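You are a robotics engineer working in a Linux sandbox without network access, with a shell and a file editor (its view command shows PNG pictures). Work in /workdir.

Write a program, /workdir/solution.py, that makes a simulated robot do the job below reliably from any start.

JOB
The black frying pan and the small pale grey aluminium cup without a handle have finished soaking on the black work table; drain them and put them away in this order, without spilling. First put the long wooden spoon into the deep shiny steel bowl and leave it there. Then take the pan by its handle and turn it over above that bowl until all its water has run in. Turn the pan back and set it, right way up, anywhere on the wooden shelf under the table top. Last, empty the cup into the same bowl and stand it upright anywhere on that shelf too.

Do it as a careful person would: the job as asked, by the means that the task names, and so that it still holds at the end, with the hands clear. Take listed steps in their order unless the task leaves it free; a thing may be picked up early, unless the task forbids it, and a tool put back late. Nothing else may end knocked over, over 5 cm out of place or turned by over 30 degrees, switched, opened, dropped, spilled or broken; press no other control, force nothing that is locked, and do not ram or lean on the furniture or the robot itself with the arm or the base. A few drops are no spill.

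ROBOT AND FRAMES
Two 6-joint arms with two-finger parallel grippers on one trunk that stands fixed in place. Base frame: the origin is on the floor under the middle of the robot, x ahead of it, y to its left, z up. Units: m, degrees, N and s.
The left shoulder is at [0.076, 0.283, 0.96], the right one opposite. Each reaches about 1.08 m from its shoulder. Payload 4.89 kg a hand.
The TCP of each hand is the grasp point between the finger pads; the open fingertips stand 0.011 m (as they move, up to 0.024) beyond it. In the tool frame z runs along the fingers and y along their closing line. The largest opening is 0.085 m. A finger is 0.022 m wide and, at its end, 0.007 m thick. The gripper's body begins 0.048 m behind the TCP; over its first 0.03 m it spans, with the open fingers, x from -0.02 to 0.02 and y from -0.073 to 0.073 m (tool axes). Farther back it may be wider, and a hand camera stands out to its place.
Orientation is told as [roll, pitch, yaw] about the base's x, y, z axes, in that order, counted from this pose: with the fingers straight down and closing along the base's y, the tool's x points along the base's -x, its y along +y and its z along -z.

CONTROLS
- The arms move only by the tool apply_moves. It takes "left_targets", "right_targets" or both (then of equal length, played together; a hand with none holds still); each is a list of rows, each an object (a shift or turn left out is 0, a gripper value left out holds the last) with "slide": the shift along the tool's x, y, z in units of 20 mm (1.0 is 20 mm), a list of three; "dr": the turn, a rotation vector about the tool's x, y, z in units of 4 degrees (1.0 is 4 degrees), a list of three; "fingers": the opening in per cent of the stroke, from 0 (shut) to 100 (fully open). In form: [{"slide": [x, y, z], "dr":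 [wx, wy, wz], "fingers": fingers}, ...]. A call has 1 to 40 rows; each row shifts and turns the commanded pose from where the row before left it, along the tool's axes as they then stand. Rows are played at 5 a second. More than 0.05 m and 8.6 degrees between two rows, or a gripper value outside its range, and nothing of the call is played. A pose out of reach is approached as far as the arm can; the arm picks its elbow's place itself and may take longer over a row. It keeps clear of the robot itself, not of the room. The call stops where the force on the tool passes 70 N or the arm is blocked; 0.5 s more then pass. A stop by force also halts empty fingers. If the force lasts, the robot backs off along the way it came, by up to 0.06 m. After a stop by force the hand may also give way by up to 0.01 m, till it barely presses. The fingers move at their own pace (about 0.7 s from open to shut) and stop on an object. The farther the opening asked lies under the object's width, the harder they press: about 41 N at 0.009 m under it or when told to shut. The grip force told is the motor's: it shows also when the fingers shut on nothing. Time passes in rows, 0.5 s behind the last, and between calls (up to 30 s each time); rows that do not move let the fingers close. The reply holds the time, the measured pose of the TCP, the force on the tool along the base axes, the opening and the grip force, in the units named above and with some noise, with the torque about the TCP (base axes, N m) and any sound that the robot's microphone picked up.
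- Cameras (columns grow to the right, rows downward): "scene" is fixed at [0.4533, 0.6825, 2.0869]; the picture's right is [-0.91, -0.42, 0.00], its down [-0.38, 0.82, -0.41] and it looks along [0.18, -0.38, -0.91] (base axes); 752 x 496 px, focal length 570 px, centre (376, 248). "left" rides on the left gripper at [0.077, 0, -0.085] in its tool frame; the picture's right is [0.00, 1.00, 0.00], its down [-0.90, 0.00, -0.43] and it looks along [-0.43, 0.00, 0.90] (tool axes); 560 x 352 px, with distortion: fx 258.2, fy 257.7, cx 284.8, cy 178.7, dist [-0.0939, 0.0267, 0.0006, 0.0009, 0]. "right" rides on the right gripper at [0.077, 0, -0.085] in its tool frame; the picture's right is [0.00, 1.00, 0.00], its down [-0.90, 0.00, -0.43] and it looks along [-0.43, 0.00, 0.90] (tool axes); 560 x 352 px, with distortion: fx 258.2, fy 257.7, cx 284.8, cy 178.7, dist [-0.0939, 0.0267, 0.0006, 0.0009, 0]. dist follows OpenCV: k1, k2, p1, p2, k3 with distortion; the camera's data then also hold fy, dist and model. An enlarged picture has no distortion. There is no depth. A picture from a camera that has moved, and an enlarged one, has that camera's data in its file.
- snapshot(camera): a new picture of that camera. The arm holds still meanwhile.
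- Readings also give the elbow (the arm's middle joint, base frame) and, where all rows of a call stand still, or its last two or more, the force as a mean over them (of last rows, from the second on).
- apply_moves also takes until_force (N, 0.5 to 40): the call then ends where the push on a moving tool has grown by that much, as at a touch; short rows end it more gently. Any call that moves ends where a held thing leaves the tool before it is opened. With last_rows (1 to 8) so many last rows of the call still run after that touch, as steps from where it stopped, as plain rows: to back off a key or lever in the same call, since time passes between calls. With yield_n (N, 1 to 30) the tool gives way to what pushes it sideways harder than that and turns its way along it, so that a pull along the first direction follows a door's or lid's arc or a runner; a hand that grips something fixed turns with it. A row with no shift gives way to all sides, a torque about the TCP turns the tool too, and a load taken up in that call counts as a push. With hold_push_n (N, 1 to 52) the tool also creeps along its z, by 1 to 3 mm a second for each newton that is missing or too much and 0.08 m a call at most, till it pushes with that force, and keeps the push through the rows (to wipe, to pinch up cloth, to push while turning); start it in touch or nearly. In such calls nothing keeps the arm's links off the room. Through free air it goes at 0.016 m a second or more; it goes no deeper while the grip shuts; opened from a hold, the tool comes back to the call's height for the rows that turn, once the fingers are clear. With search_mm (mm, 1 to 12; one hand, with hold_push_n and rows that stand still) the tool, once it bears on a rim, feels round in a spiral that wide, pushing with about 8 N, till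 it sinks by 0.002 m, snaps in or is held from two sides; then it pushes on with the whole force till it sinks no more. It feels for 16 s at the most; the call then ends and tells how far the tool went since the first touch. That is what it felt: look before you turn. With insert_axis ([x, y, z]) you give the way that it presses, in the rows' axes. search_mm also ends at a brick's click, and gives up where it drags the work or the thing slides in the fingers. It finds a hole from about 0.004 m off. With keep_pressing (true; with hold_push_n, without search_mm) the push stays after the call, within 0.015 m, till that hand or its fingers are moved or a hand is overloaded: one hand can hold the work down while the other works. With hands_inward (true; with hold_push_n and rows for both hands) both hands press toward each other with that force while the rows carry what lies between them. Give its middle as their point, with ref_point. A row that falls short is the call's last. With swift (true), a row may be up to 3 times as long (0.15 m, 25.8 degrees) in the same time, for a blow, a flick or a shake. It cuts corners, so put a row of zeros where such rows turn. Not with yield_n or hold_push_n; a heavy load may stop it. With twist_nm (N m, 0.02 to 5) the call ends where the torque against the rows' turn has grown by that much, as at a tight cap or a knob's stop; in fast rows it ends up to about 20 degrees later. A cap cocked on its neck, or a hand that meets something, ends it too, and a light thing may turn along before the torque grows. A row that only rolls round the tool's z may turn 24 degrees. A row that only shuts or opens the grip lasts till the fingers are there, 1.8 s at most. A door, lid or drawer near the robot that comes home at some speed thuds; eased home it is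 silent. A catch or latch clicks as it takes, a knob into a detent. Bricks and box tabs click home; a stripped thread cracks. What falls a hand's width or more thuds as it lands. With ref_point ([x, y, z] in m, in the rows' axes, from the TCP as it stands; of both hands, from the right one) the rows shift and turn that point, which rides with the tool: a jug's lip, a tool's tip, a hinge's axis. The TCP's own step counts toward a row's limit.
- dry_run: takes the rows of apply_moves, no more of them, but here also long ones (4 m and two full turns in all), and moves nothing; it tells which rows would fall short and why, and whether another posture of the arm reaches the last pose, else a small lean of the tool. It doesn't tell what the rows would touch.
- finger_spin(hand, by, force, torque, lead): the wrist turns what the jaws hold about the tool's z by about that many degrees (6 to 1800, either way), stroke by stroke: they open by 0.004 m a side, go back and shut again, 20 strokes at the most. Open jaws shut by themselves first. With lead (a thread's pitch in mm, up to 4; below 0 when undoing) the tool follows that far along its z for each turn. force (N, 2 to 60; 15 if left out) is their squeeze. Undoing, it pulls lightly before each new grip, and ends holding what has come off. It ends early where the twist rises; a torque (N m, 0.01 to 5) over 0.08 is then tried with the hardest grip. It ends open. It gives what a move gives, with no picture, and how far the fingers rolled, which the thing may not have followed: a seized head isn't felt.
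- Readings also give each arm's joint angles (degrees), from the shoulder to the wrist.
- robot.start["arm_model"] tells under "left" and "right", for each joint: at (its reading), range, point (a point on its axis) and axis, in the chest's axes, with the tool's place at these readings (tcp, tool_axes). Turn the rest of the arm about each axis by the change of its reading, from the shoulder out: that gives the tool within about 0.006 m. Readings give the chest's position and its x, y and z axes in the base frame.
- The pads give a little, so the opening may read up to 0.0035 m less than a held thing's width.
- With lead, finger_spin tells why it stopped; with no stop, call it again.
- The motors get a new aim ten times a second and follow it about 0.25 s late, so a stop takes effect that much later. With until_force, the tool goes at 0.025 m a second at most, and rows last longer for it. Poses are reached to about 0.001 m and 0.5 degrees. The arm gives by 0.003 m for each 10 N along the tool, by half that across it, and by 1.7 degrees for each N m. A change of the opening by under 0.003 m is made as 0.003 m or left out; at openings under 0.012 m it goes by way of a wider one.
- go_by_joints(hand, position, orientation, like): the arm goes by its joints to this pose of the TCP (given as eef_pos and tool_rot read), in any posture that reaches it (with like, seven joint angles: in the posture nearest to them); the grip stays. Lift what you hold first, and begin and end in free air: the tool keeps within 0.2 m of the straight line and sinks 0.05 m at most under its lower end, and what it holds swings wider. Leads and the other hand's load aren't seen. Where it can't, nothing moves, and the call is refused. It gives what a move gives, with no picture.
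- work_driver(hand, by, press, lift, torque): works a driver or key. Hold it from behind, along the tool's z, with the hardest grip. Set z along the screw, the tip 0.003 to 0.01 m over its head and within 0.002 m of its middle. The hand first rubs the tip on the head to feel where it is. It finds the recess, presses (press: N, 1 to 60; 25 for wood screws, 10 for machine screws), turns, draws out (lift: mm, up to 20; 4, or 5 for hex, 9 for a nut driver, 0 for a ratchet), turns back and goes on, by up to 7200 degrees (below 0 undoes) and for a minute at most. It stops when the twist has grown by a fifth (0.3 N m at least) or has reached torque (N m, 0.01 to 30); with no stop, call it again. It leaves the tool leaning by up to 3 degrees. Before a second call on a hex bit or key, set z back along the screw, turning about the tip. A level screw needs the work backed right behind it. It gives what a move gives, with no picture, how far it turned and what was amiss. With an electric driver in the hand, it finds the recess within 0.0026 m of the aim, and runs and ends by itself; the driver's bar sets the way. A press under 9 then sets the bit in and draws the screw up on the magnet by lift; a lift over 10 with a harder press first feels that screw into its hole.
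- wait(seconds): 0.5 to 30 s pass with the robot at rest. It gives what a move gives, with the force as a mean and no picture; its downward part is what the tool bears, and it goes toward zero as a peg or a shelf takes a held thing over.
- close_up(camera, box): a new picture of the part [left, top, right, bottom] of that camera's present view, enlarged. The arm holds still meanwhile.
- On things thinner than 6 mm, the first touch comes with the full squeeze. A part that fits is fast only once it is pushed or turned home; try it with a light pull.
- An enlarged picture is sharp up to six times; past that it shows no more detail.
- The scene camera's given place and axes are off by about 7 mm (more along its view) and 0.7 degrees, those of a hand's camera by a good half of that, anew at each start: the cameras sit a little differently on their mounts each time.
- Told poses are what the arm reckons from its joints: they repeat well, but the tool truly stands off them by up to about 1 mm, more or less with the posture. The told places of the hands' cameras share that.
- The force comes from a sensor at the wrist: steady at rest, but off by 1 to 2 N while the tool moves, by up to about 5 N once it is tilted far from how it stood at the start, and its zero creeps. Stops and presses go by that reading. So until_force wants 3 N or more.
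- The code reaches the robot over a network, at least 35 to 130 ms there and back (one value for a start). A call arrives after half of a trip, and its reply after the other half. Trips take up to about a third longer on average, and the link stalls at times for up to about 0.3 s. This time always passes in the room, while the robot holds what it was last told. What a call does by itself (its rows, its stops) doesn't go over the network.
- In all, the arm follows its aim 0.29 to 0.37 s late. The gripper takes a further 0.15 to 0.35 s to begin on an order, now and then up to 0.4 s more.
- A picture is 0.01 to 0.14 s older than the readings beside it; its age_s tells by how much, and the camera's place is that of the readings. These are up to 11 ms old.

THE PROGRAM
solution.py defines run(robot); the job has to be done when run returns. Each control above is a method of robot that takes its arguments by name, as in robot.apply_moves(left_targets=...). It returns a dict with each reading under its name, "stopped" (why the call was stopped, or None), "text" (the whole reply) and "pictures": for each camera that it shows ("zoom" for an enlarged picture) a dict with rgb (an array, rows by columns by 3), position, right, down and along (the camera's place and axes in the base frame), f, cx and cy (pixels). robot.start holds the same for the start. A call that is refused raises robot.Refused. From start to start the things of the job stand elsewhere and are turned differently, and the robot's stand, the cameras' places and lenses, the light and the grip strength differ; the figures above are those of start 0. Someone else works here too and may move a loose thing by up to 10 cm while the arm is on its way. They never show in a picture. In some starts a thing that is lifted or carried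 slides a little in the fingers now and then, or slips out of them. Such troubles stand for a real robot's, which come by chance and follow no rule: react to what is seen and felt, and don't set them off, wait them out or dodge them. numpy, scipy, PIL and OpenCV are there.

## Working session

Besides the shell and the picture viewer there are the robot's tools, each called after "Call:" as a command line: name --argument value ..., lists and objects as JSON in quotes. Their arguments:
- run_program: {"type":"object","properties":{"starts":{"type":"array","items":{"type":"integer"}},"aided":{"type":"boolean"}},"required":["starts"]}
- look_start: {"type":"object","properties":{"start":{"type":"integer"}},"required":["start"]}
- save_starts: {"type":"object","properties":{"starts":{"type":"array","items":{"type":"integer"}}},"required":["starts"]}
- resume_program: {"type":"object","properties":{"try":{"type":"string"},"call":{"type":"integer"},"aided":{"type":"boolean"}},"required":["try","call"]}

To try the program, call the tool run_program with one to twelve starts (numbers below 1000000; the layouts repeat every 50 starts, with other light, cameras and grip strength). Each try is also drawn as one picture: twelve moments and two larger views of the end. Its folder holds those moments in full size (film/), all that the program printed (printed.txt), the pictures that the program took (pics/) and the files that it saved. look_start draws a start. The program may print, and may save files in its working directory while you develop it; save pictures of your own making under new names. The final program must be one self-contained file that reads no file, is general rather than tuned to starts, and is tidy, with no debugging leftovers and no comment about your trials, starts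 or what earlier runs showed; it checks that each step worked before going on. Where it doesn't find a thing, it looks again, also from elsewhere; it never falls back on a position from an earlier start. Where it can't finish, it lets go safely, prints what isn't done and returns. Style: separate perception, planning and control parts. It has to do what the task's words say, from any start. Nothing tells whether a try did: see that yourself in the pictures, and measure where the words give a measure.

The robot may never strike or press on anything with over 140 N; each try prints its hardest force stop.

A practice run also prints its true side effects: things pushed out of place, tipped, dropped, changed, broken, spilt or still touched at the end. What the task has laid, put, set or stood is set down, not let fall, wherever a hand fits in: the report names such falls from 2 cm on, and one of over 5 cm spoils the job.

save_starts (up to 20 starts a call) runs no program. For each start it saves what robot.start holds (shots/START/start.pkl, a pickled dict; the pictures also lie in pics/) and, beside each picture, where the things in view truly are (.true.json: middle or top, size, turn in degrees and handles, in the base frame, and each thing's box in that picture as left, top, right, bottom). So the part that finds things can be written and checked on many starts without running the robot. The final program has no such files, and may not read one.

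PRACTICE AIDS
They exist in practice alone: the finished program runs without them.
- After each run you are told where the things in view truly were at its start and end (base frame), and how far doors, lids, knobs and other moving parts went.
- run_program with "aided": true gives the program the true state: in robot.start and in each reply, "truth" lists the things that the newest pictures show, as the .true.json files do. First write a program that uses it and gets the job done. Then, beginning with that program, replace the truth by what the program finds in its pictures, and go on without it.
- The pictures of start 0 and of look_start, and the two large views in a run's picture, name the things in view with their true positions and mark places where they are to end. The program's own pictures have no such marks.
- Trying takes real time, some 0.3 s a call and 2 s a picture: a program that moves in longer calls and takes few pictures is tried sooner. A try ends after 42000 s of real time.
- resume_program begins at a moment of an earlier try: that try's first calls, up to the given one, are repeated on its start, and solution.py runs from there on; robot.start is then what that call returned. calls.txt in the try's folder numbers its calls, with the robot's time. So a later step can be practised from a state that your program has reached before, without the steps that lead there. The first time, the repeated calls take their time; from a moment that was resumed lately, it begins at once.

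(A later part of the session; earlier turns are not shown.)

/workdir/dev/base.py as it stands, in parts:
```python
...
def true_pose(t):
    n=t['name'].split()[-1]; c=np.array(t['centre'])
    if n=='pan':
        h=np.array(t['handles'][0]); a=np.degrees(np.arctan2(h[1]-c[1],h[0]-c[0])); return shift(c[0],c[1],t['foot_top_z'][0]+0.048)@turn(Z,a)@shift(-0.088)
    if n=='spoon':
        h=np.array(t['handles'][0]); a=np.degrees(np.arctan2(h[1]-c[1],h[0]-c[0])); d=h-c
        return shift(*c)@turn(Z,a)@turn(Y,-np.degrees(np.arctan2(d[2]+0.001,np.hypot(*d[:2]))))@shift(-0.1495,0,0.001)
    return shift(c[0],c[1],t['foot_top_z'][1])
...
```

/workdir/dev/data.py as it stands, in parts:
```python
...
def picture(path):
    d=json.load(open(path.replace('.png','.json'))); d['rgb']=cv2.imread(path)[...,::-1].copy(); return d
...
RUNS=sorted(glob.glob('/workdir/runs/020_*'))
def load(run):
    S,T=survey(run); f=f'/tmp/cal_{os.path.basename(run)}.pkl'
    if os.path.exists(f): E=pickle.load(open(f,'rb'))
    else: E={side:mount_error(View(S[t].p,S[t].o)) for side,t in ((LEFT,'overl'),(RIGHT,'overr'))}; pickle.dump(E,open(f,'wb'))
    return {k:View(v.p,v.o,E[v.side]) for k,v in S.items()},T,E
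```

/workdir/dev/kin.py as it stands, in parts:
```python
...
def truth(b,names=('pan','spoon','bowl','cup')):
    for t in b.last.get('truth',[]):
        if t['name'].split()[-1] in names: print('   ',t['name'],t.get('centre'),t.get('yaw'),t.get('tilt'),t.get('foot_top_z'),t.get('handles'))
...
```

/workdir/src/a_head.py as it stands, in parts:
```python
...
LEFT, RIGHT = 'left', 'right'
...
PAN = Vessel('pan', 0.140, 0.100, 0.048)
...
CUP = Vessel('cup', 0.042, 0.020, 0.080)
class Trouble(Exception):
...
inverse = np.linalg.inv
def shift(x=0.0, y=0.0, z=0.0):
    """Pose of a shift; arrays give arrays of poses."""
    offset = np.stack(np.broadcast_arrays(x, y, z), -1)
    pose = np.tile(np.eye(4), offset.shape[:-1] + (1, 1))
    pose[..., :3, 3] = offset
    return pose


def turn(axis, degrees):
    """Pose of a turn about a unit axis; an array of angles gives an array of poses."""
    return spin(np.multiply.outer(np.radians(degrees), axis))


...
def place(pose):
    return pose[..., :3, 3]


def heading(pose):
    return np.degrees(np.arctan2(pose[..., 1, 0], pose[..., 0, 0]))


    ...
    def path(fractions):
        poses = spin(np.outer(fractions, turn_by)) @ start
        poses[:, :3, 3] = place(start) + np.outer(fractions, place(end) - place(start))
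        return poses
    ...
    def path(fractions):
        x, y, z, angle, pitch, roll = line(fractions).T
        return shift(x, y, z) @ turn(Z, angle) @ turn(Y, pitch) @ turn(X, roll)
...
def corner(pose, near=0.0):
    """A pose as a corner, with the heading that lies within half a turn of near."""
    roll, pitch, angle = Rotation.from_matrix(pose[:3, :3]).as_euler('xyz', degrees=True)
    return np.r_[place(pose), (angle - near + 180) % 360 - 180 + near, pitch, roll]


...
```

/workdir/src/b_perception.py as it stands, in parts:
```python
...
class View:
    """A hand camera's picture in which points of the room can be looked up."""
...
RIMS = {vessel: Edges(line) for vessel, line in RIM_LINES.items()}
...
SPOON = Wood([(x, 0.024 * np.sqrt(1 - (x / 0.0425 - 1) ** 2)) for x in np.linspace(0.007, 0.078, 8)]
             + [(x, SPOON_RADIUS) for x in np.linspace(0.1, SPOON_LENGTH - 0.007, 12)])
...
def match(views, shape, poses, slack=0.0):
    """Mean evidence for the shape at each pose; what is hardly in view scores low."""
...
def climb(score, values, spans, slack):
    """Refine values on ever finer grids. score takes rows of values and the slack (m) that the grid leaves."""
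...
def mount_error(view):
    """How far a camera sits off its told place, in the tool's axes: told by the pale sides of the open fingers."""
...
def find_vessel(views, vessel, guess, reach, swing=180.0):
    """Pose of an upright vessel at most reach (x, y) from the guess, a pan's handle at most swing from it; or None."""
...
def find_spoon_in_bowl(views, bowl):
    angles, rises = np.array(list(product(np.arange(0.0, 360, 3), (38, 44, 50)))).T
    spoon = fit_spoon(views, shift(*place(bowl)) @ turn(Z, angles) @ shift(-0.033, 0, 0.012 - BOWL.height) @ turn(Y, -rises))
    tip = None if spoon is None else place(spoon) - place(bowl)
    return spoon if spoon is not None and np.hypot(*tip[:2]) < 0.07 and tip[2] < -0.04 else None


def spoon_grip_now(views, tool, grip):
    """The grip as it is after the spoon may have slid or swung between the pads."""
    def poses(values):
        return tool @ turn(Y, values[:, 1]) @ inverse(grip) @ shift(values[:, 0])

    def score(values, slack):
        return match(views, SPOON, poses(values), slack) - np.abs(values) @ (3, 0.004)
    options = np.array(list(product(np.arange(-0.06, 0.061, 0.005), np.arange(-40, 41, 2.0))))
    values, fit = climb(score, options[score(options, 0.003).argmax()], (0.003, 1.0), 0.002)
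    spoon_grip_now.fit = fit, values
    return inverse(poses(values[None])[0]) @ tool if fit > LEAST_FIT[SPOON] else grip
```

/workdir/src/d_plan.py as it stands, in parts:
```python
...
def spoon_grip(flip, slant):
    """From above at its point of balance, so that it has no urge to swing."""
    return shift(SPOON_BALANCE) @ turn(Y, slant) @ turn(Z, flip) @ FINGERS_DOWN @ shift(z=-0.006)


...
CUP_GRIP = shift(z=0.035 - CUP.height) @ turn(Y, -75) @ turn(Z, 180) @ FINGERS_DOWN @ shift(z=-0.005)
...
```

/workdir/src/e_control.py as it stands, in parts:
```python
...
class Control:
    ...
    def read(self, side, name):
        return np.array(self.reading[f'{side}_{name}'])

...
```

View /workdir/v/s1.jpg

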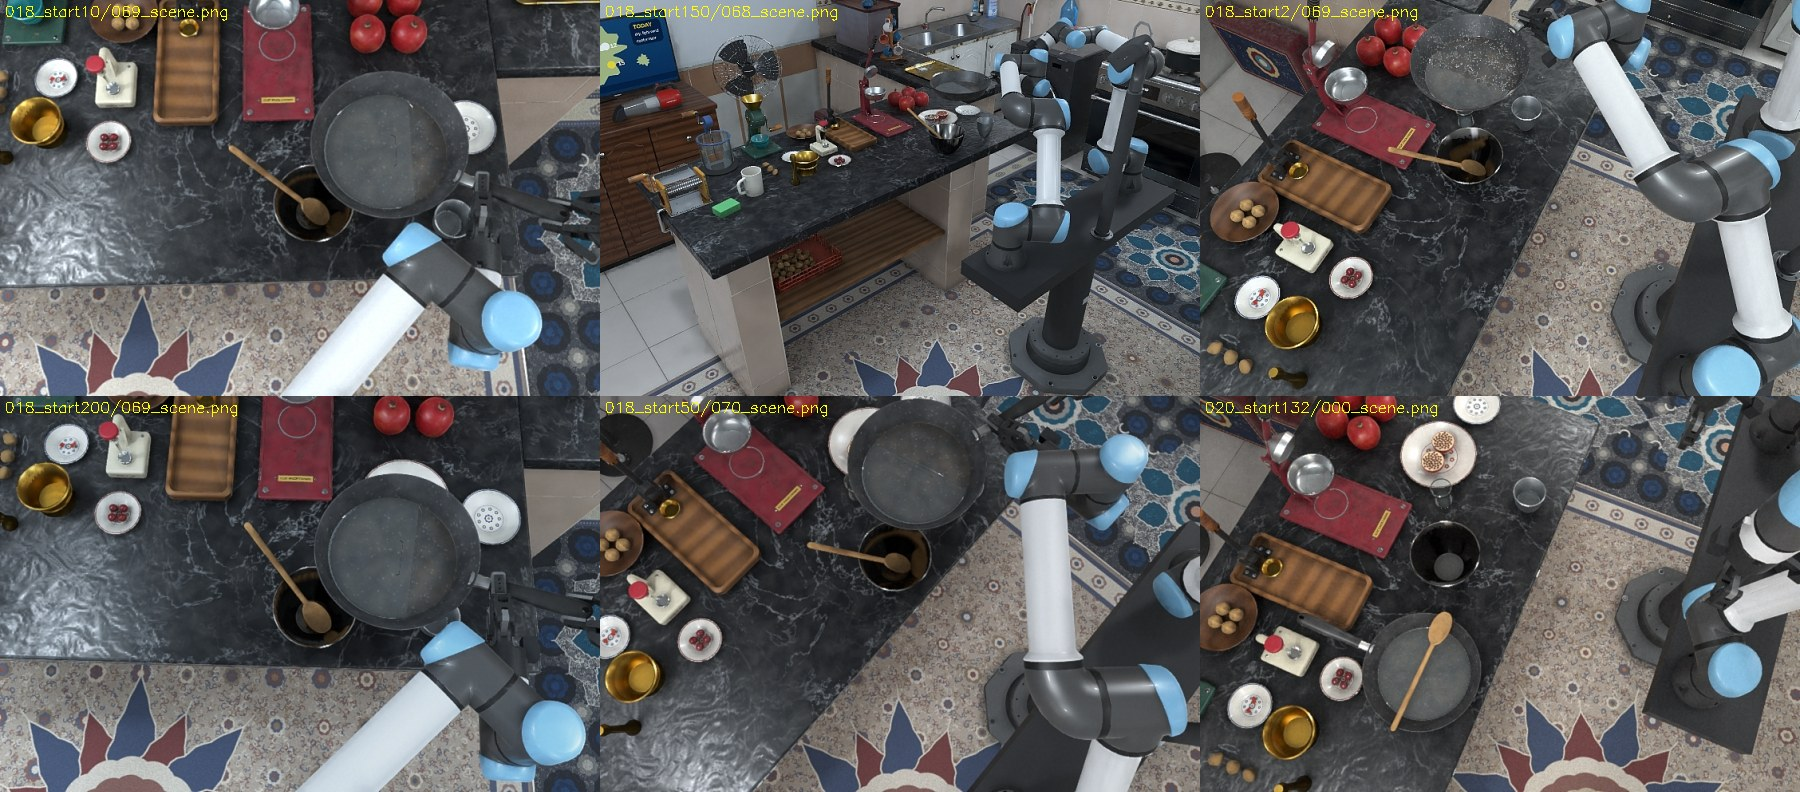

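```bash
cd /workdir; cat /tmp/t10.py; python3 - <<'EOF'
s=open('src/b_perception.py').read()
old=s[s.index("def spoon_grip_now"):]
new='''def grip_now(views, shape, tool, grip):
    """The grip as it is after the thing may have slid or swung between the pads."""
    def poses(values):
        return tool @ shift(values[:, 0], 0, values[:, 1]) @ turn(Y, values[:, 2]) @ inverse(grip)

    def score(values, slack):
        return match(views, shape, poses(values), slack) - np.abs(values) @ (3, 3, 0.003)
    options = np.array(list(product(np.arange(-9, 10) * 0.004, np.arange(-5, 6) * 0.004, np.arange(-12, 13) * 3.0)))
    values, fit = climb(score, options[score(options, 0.002).argmax()], (0.002, 0.002, 1.5), 0.0015)
    grip_now.fit = fit, values
    return inverse(poses(values[None])[0]) @ tool if fit > 0.25 else grip


'''
open('src/b_perception.py','w').write(s.replace(old,new))
EOF
cat > /tmp/p9.py <<'EOF'
exec(open('/workdir/dev/data.py').read())
for f in ('c_model','d_plan'): exec(open(f'/workdir/src/{f}.py').read())
def err(p,true,f): 
    if p is None: return f'NONE {f.fit:.2f}'
    c=corner(p,heading(true))-corner(true,heading(true)); return f'{(c[:3]*1000).round(0).astype(int).tolist()} {c[3]:+.1f} p{c[4]:.1f} {f.fit:.2f}'
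for run in sorted(glob.glob('/workdir/runs/018_*')):
    F=[f for f in sorted(glob.glob(run+'/pics/*.png')) if not os.path.basename(f).startswith('000')]; TR=[{t['name'].split()[-1]:t for t in json.loads(l)['truth']} for l in open(run+'/truth.jsonl')]
    assert len(F)==len(TR),(len(F),len(TR))
    E={LEFT:mount_error(View(picture(F[0]),0.085)),RIGHT:mount_error(View(picture(F[1]),0.085))}
    V=lambda i,o:View(picture(F[i]),o,E[LEFT if 'left' in F[i] else RIGHT]); G=spoon_grip(180,25); l=run[-6:]
    L,R=V(5,0.011),V(6,0.085); true=true_pose(TR[6]['spoon'])
    for views in ([L],[R],[L,R]):
        for off in (np.eye(4),shift(0.015)@turn(Y,10)):
            g=grip_now(views,SPOON,L.tool,G@off); c=inverse(true)@L.tool@inverse(g); l+=f' | {(place(c)*1000).round(0)} {corner(c)[4]:.0f} {grip_now.fit[0]:.2f}'
    bowl=true_pose(TR[1]['bowl']); true=true_pose(TR[9]['spoon']); l+='\n    in bowl '+' ; '.join(err(find_spoon_in_bowl(v,bowl),true,fit_spoon) for v in ([V(8,0.04)],[V(9,0.085)],[V(0,0.085)],[V(1,0.085)]))
    pans=[]
    for i,o in ((11,0.05),(12,0.05)):
        p=true_pose(TR[i]['pan']); pans.append(err(find_vessel([V(i,o)],PAN,p,0.12),p,find_vessel))
    print(l,'\n    pan',*pans,corner(true))
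for run in RUNS:
    W,T,E=load(run); print(*[f"{(grip_now.fit[1]*[1000,1000,1]).round(0)} {grip_now.fit[0]:.2f}" for t in ('cupgrip','cuplift') for off in (np.eye(4),shift(0.008)@turn(Y,10)) for g in [grip_now([W[t]],RIMS[CUP],W[t].tool,CUP_GRIP@off)]])
EOF
OMP_NUM_THREADS=1 python3 /tmp/p9.py
```

```text
exec(open('/workdir/dev/offl.py').read())
Pour.__repr__=lambda s:f'Pour({s.lip},{s.first},{s.last},{s.tilt})'
def go(k):
    P,off,pan,bowl,cup,spoon=setup(k); LOG.clear(); H=P.hands; room=P.room
    try:
        G,a=P.spoon_place(spoon,bowl,cup); room.add_spoon(spoon_in_bowl(bowl,a)@turn(Y,10))
        G,cs=P.pan_slide(pan,bowl); pan=rounded(cs)([1])[0]; room.add_vessel(PAN,pan)
        P.arms[LEFT].flipped=True
        pour=P.pan_pour(PAN_GRIPS,bowl); s=pour.poses(bowl,[0])[0]
        P.pan_to_bowl(PAN_GRIPS,moved(pan,0.02*Z),moved(s,0.13*Z))
        path=P.pan_to_shelf(PAN_GRIPS,moved(s,0.04*Z)); pan=moved(path([1])[0],-0.03*Z); room.add_vessel(PAN,pan)
        cup=P.cup_approach(cup); g={LEFT:CUP_GRIP}
        pour=P.cup_pour(g,cup,bowl); P.cup_to_bowl(g,moved(cup,0.03*Z),pour.poses(bowl,[0])[0])
        P.cup_to_shelf(g,pour.poses(bowl,[0])[0])
    except Trouble as e: pass
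    return k,off,place(bowl)[:2],place(cup)[:2],list(LOG)
if __name__=='__main__':
  from multiprocessing import Pool
  ks=[int(a) for a in sys.argv[2:]] or range(40)
  with Pool(2) as p:
    for k,off,b,c,log in p.imap(go,ks):
        if sys.argv[1][0]=='v': print(k,off,b,c); print('   '+'\n   '.join(log))
        else:
            bad=[l for l in log if 'FAIL' in l or float(l.split('-> ')[1].split()[0])<float(sys.argv[1])]
            if bad: print(k,off,b,c,' || '.join(bad))
        if sys.argv[1][0]!='v': print('P',k,[l.split()[4] for l in log if 'Pour(' in l and 'pan over' in l][-1:],end=' ')
tart10 | [-2. -2. -0.] 1 0.38 | [-14.  -3.  33.] 11 0.34 | [-1. -2. -1.] -0 0.22 | [-12.  -3.  32.] 10 0.17 | [ 1. -2.  3.] -0 0.30 | [-12.  -3.  32.] 10 0.25
    in bowl [1, -1, 7] +0.4 p3.2 0.56 ; NONE 0.33 ; NONE 0.07 ; NONE 0.09 
    pan [0, 3, 0] +0.6 p0.0 0.33 [-2, 3, 0] +0.8 p0.0 0.40 [  0.703   0.081   0.933  61.189 -41.225   0.   ]
art150 | [-1. -0.  5.] 2 0.36 | [-13.  -1.  36.] 12 0.33 | [-1. -0.  1.] -0 0.34 | [-3. -0.  2.] -0 0.28 | [-1. -0.  2.] 0 0.40 | [-3. -0.  3.] 0 0.34
    in bowl [-4, -2, 7] -0.3 p5.1 0.52 ; [6, 12, 7] -0.7 p-0.5 0.36 ; NONE 0.06 ; NONE 0.11 
    pan [2, 2, 0] -0.2 p0.0 0.34 [2, 2, 0] -0.6 p0.0 0.37 [  0.652   0.114   0.934  45.    -43.082   0.   ]
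start2 | [-5. -0.  2.] -0 0.31 | [-6. -0. 36.] 10 0.31 | [ 1. -0. -6.] -0 0.32 | [-11.  -0.  34.] 10 0.24 | [ 1. -0. -6.] -0 0.36 | [ 1. -0. -6.] -0 0.28
    in bowl [0, -3, 7] +0.2 p3.4 0.48 ; [12, 1, 7] +2.7 p3.5 0.37 ; NONE 0.06 ; NONE 0.09 
    pan [1, 1, 0] -0.4 p0.0 0.31 [0, 0, 0] -0.4 p0.0 0.36 [  0.757   0.174   0.933  41.424 -41.418   0.   ]
art200 | [ 1. -1. -1.] 1 0.37 | [-13.  -1.  35.] 12 0.32 | [ 0. -1. -1.] -0 0.28 | [-10.  -1.  29.] 9 0.23 | [-0. -1. -1.] -0 0.35 | [-12.  -1.  -3.] -1 0.29
    in bowl [7, 6, -3] +0.0 p-11.6 0.50 ; [49, 80, -3] -145.0 p-11.6 0.31 ; NONE 0.06 ; NONE 0.08 
    pan [0, 2, 0] +0.2 p0.0 0.34 [0, 2, 0] +0.4 p0.0 0.40 [  0.646   0.112   0.943  45.    -38.408  -0.   ]
tart50 | [-2. -3.  7.] 2 0.37 | [-16.  -4.  44.] 13 0.33 | [-3. -3. -2.] 0 0.33 | [-3. -3. -2.] 0 0.25 | [-3. -3. -2.] 0 0.41 | [-3. -3. -2.] 0 0.33
    in bowl [0, 0, 10] -0.1 p1.1 0.55 ; [54, 89, 11] -145.1 p-6.9 0.37 ; NONE 0.06 ; NONE 0.11 
    pan [2, 2, 0] -0.2 p0.0 0.32 [1, 3, 0] +0.1 p0.0 0.38 [  0.652   0.114   0.934  45.    -43.082   0.   ]
[-1. -1. -0.] 0.40 [ 7. -1.  9.] 0.36 [-1. -0. -0.] 0.41 [ 7. -0. 10.] 0.36
[1. 0. 0.] 0.53 [ 9.  0. 10.] 0.47 [1. 0. 0.] 0.45 [ 9.  0. 10.] 0.39
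[-0. -0.  1.] 0.52 [ 8. -0. 11.] 0.46 [ 0. -0.  1.] 0.52 [ 8. -0. 11.] 0.47
[1. 0. 0.] 0.51 [10.  1.  9.] 0.40 [1. 0. 0.] 0.42 [ 9.  0. 10.] 0.37
[ 0. -1.  0.] 0.53 [ 8. -1. 10.] 0.47 [ 0. -1. -1.] 0.46 [ 8. -1.  9.] 0.41
[ 0. -0.  0.] 0.45 [ 8. -0. 10.] 0.40 [-0.  0.  0.] 0.39 [ 8.  0. 10.] 0.34
[ 2. -0. -0.] 0.40 [10. -0.  9.] 0.35 [2. 0. 0.] 0.42 [10.  0. 10.] 0.37
[ 0. -0.  1.] 0.51 [ 8. -0. 11.] 0.46 [ 0. -1.  0.] 0.46 [ 8. -1. 10.] 0.40
[ 1. -0.  0.] 0.48 [ 9. -0. 10.] 0.43 [1. 0. 1.] 0.46 [ 9.  0. 11.] 0.41
[ 0. -0.  0.] 0.52 [ 8. -0. 10.] 0.47 [-0. -1.  0.] 0.45 [ 8. -1. 10.] 0.40
[ 0. -0.  0.] 0.53 [ 8. -0. 10.] 0.47 [ 0. -0.  0.] 0.52 [ 8. -0. 10.] 0.47
[-0. -1. -0.] 0.44 [ 8. -1.  8.] 0.35 [-0. -1. -0.] 0.42 [ 8. -0.  7.] 0.31
```

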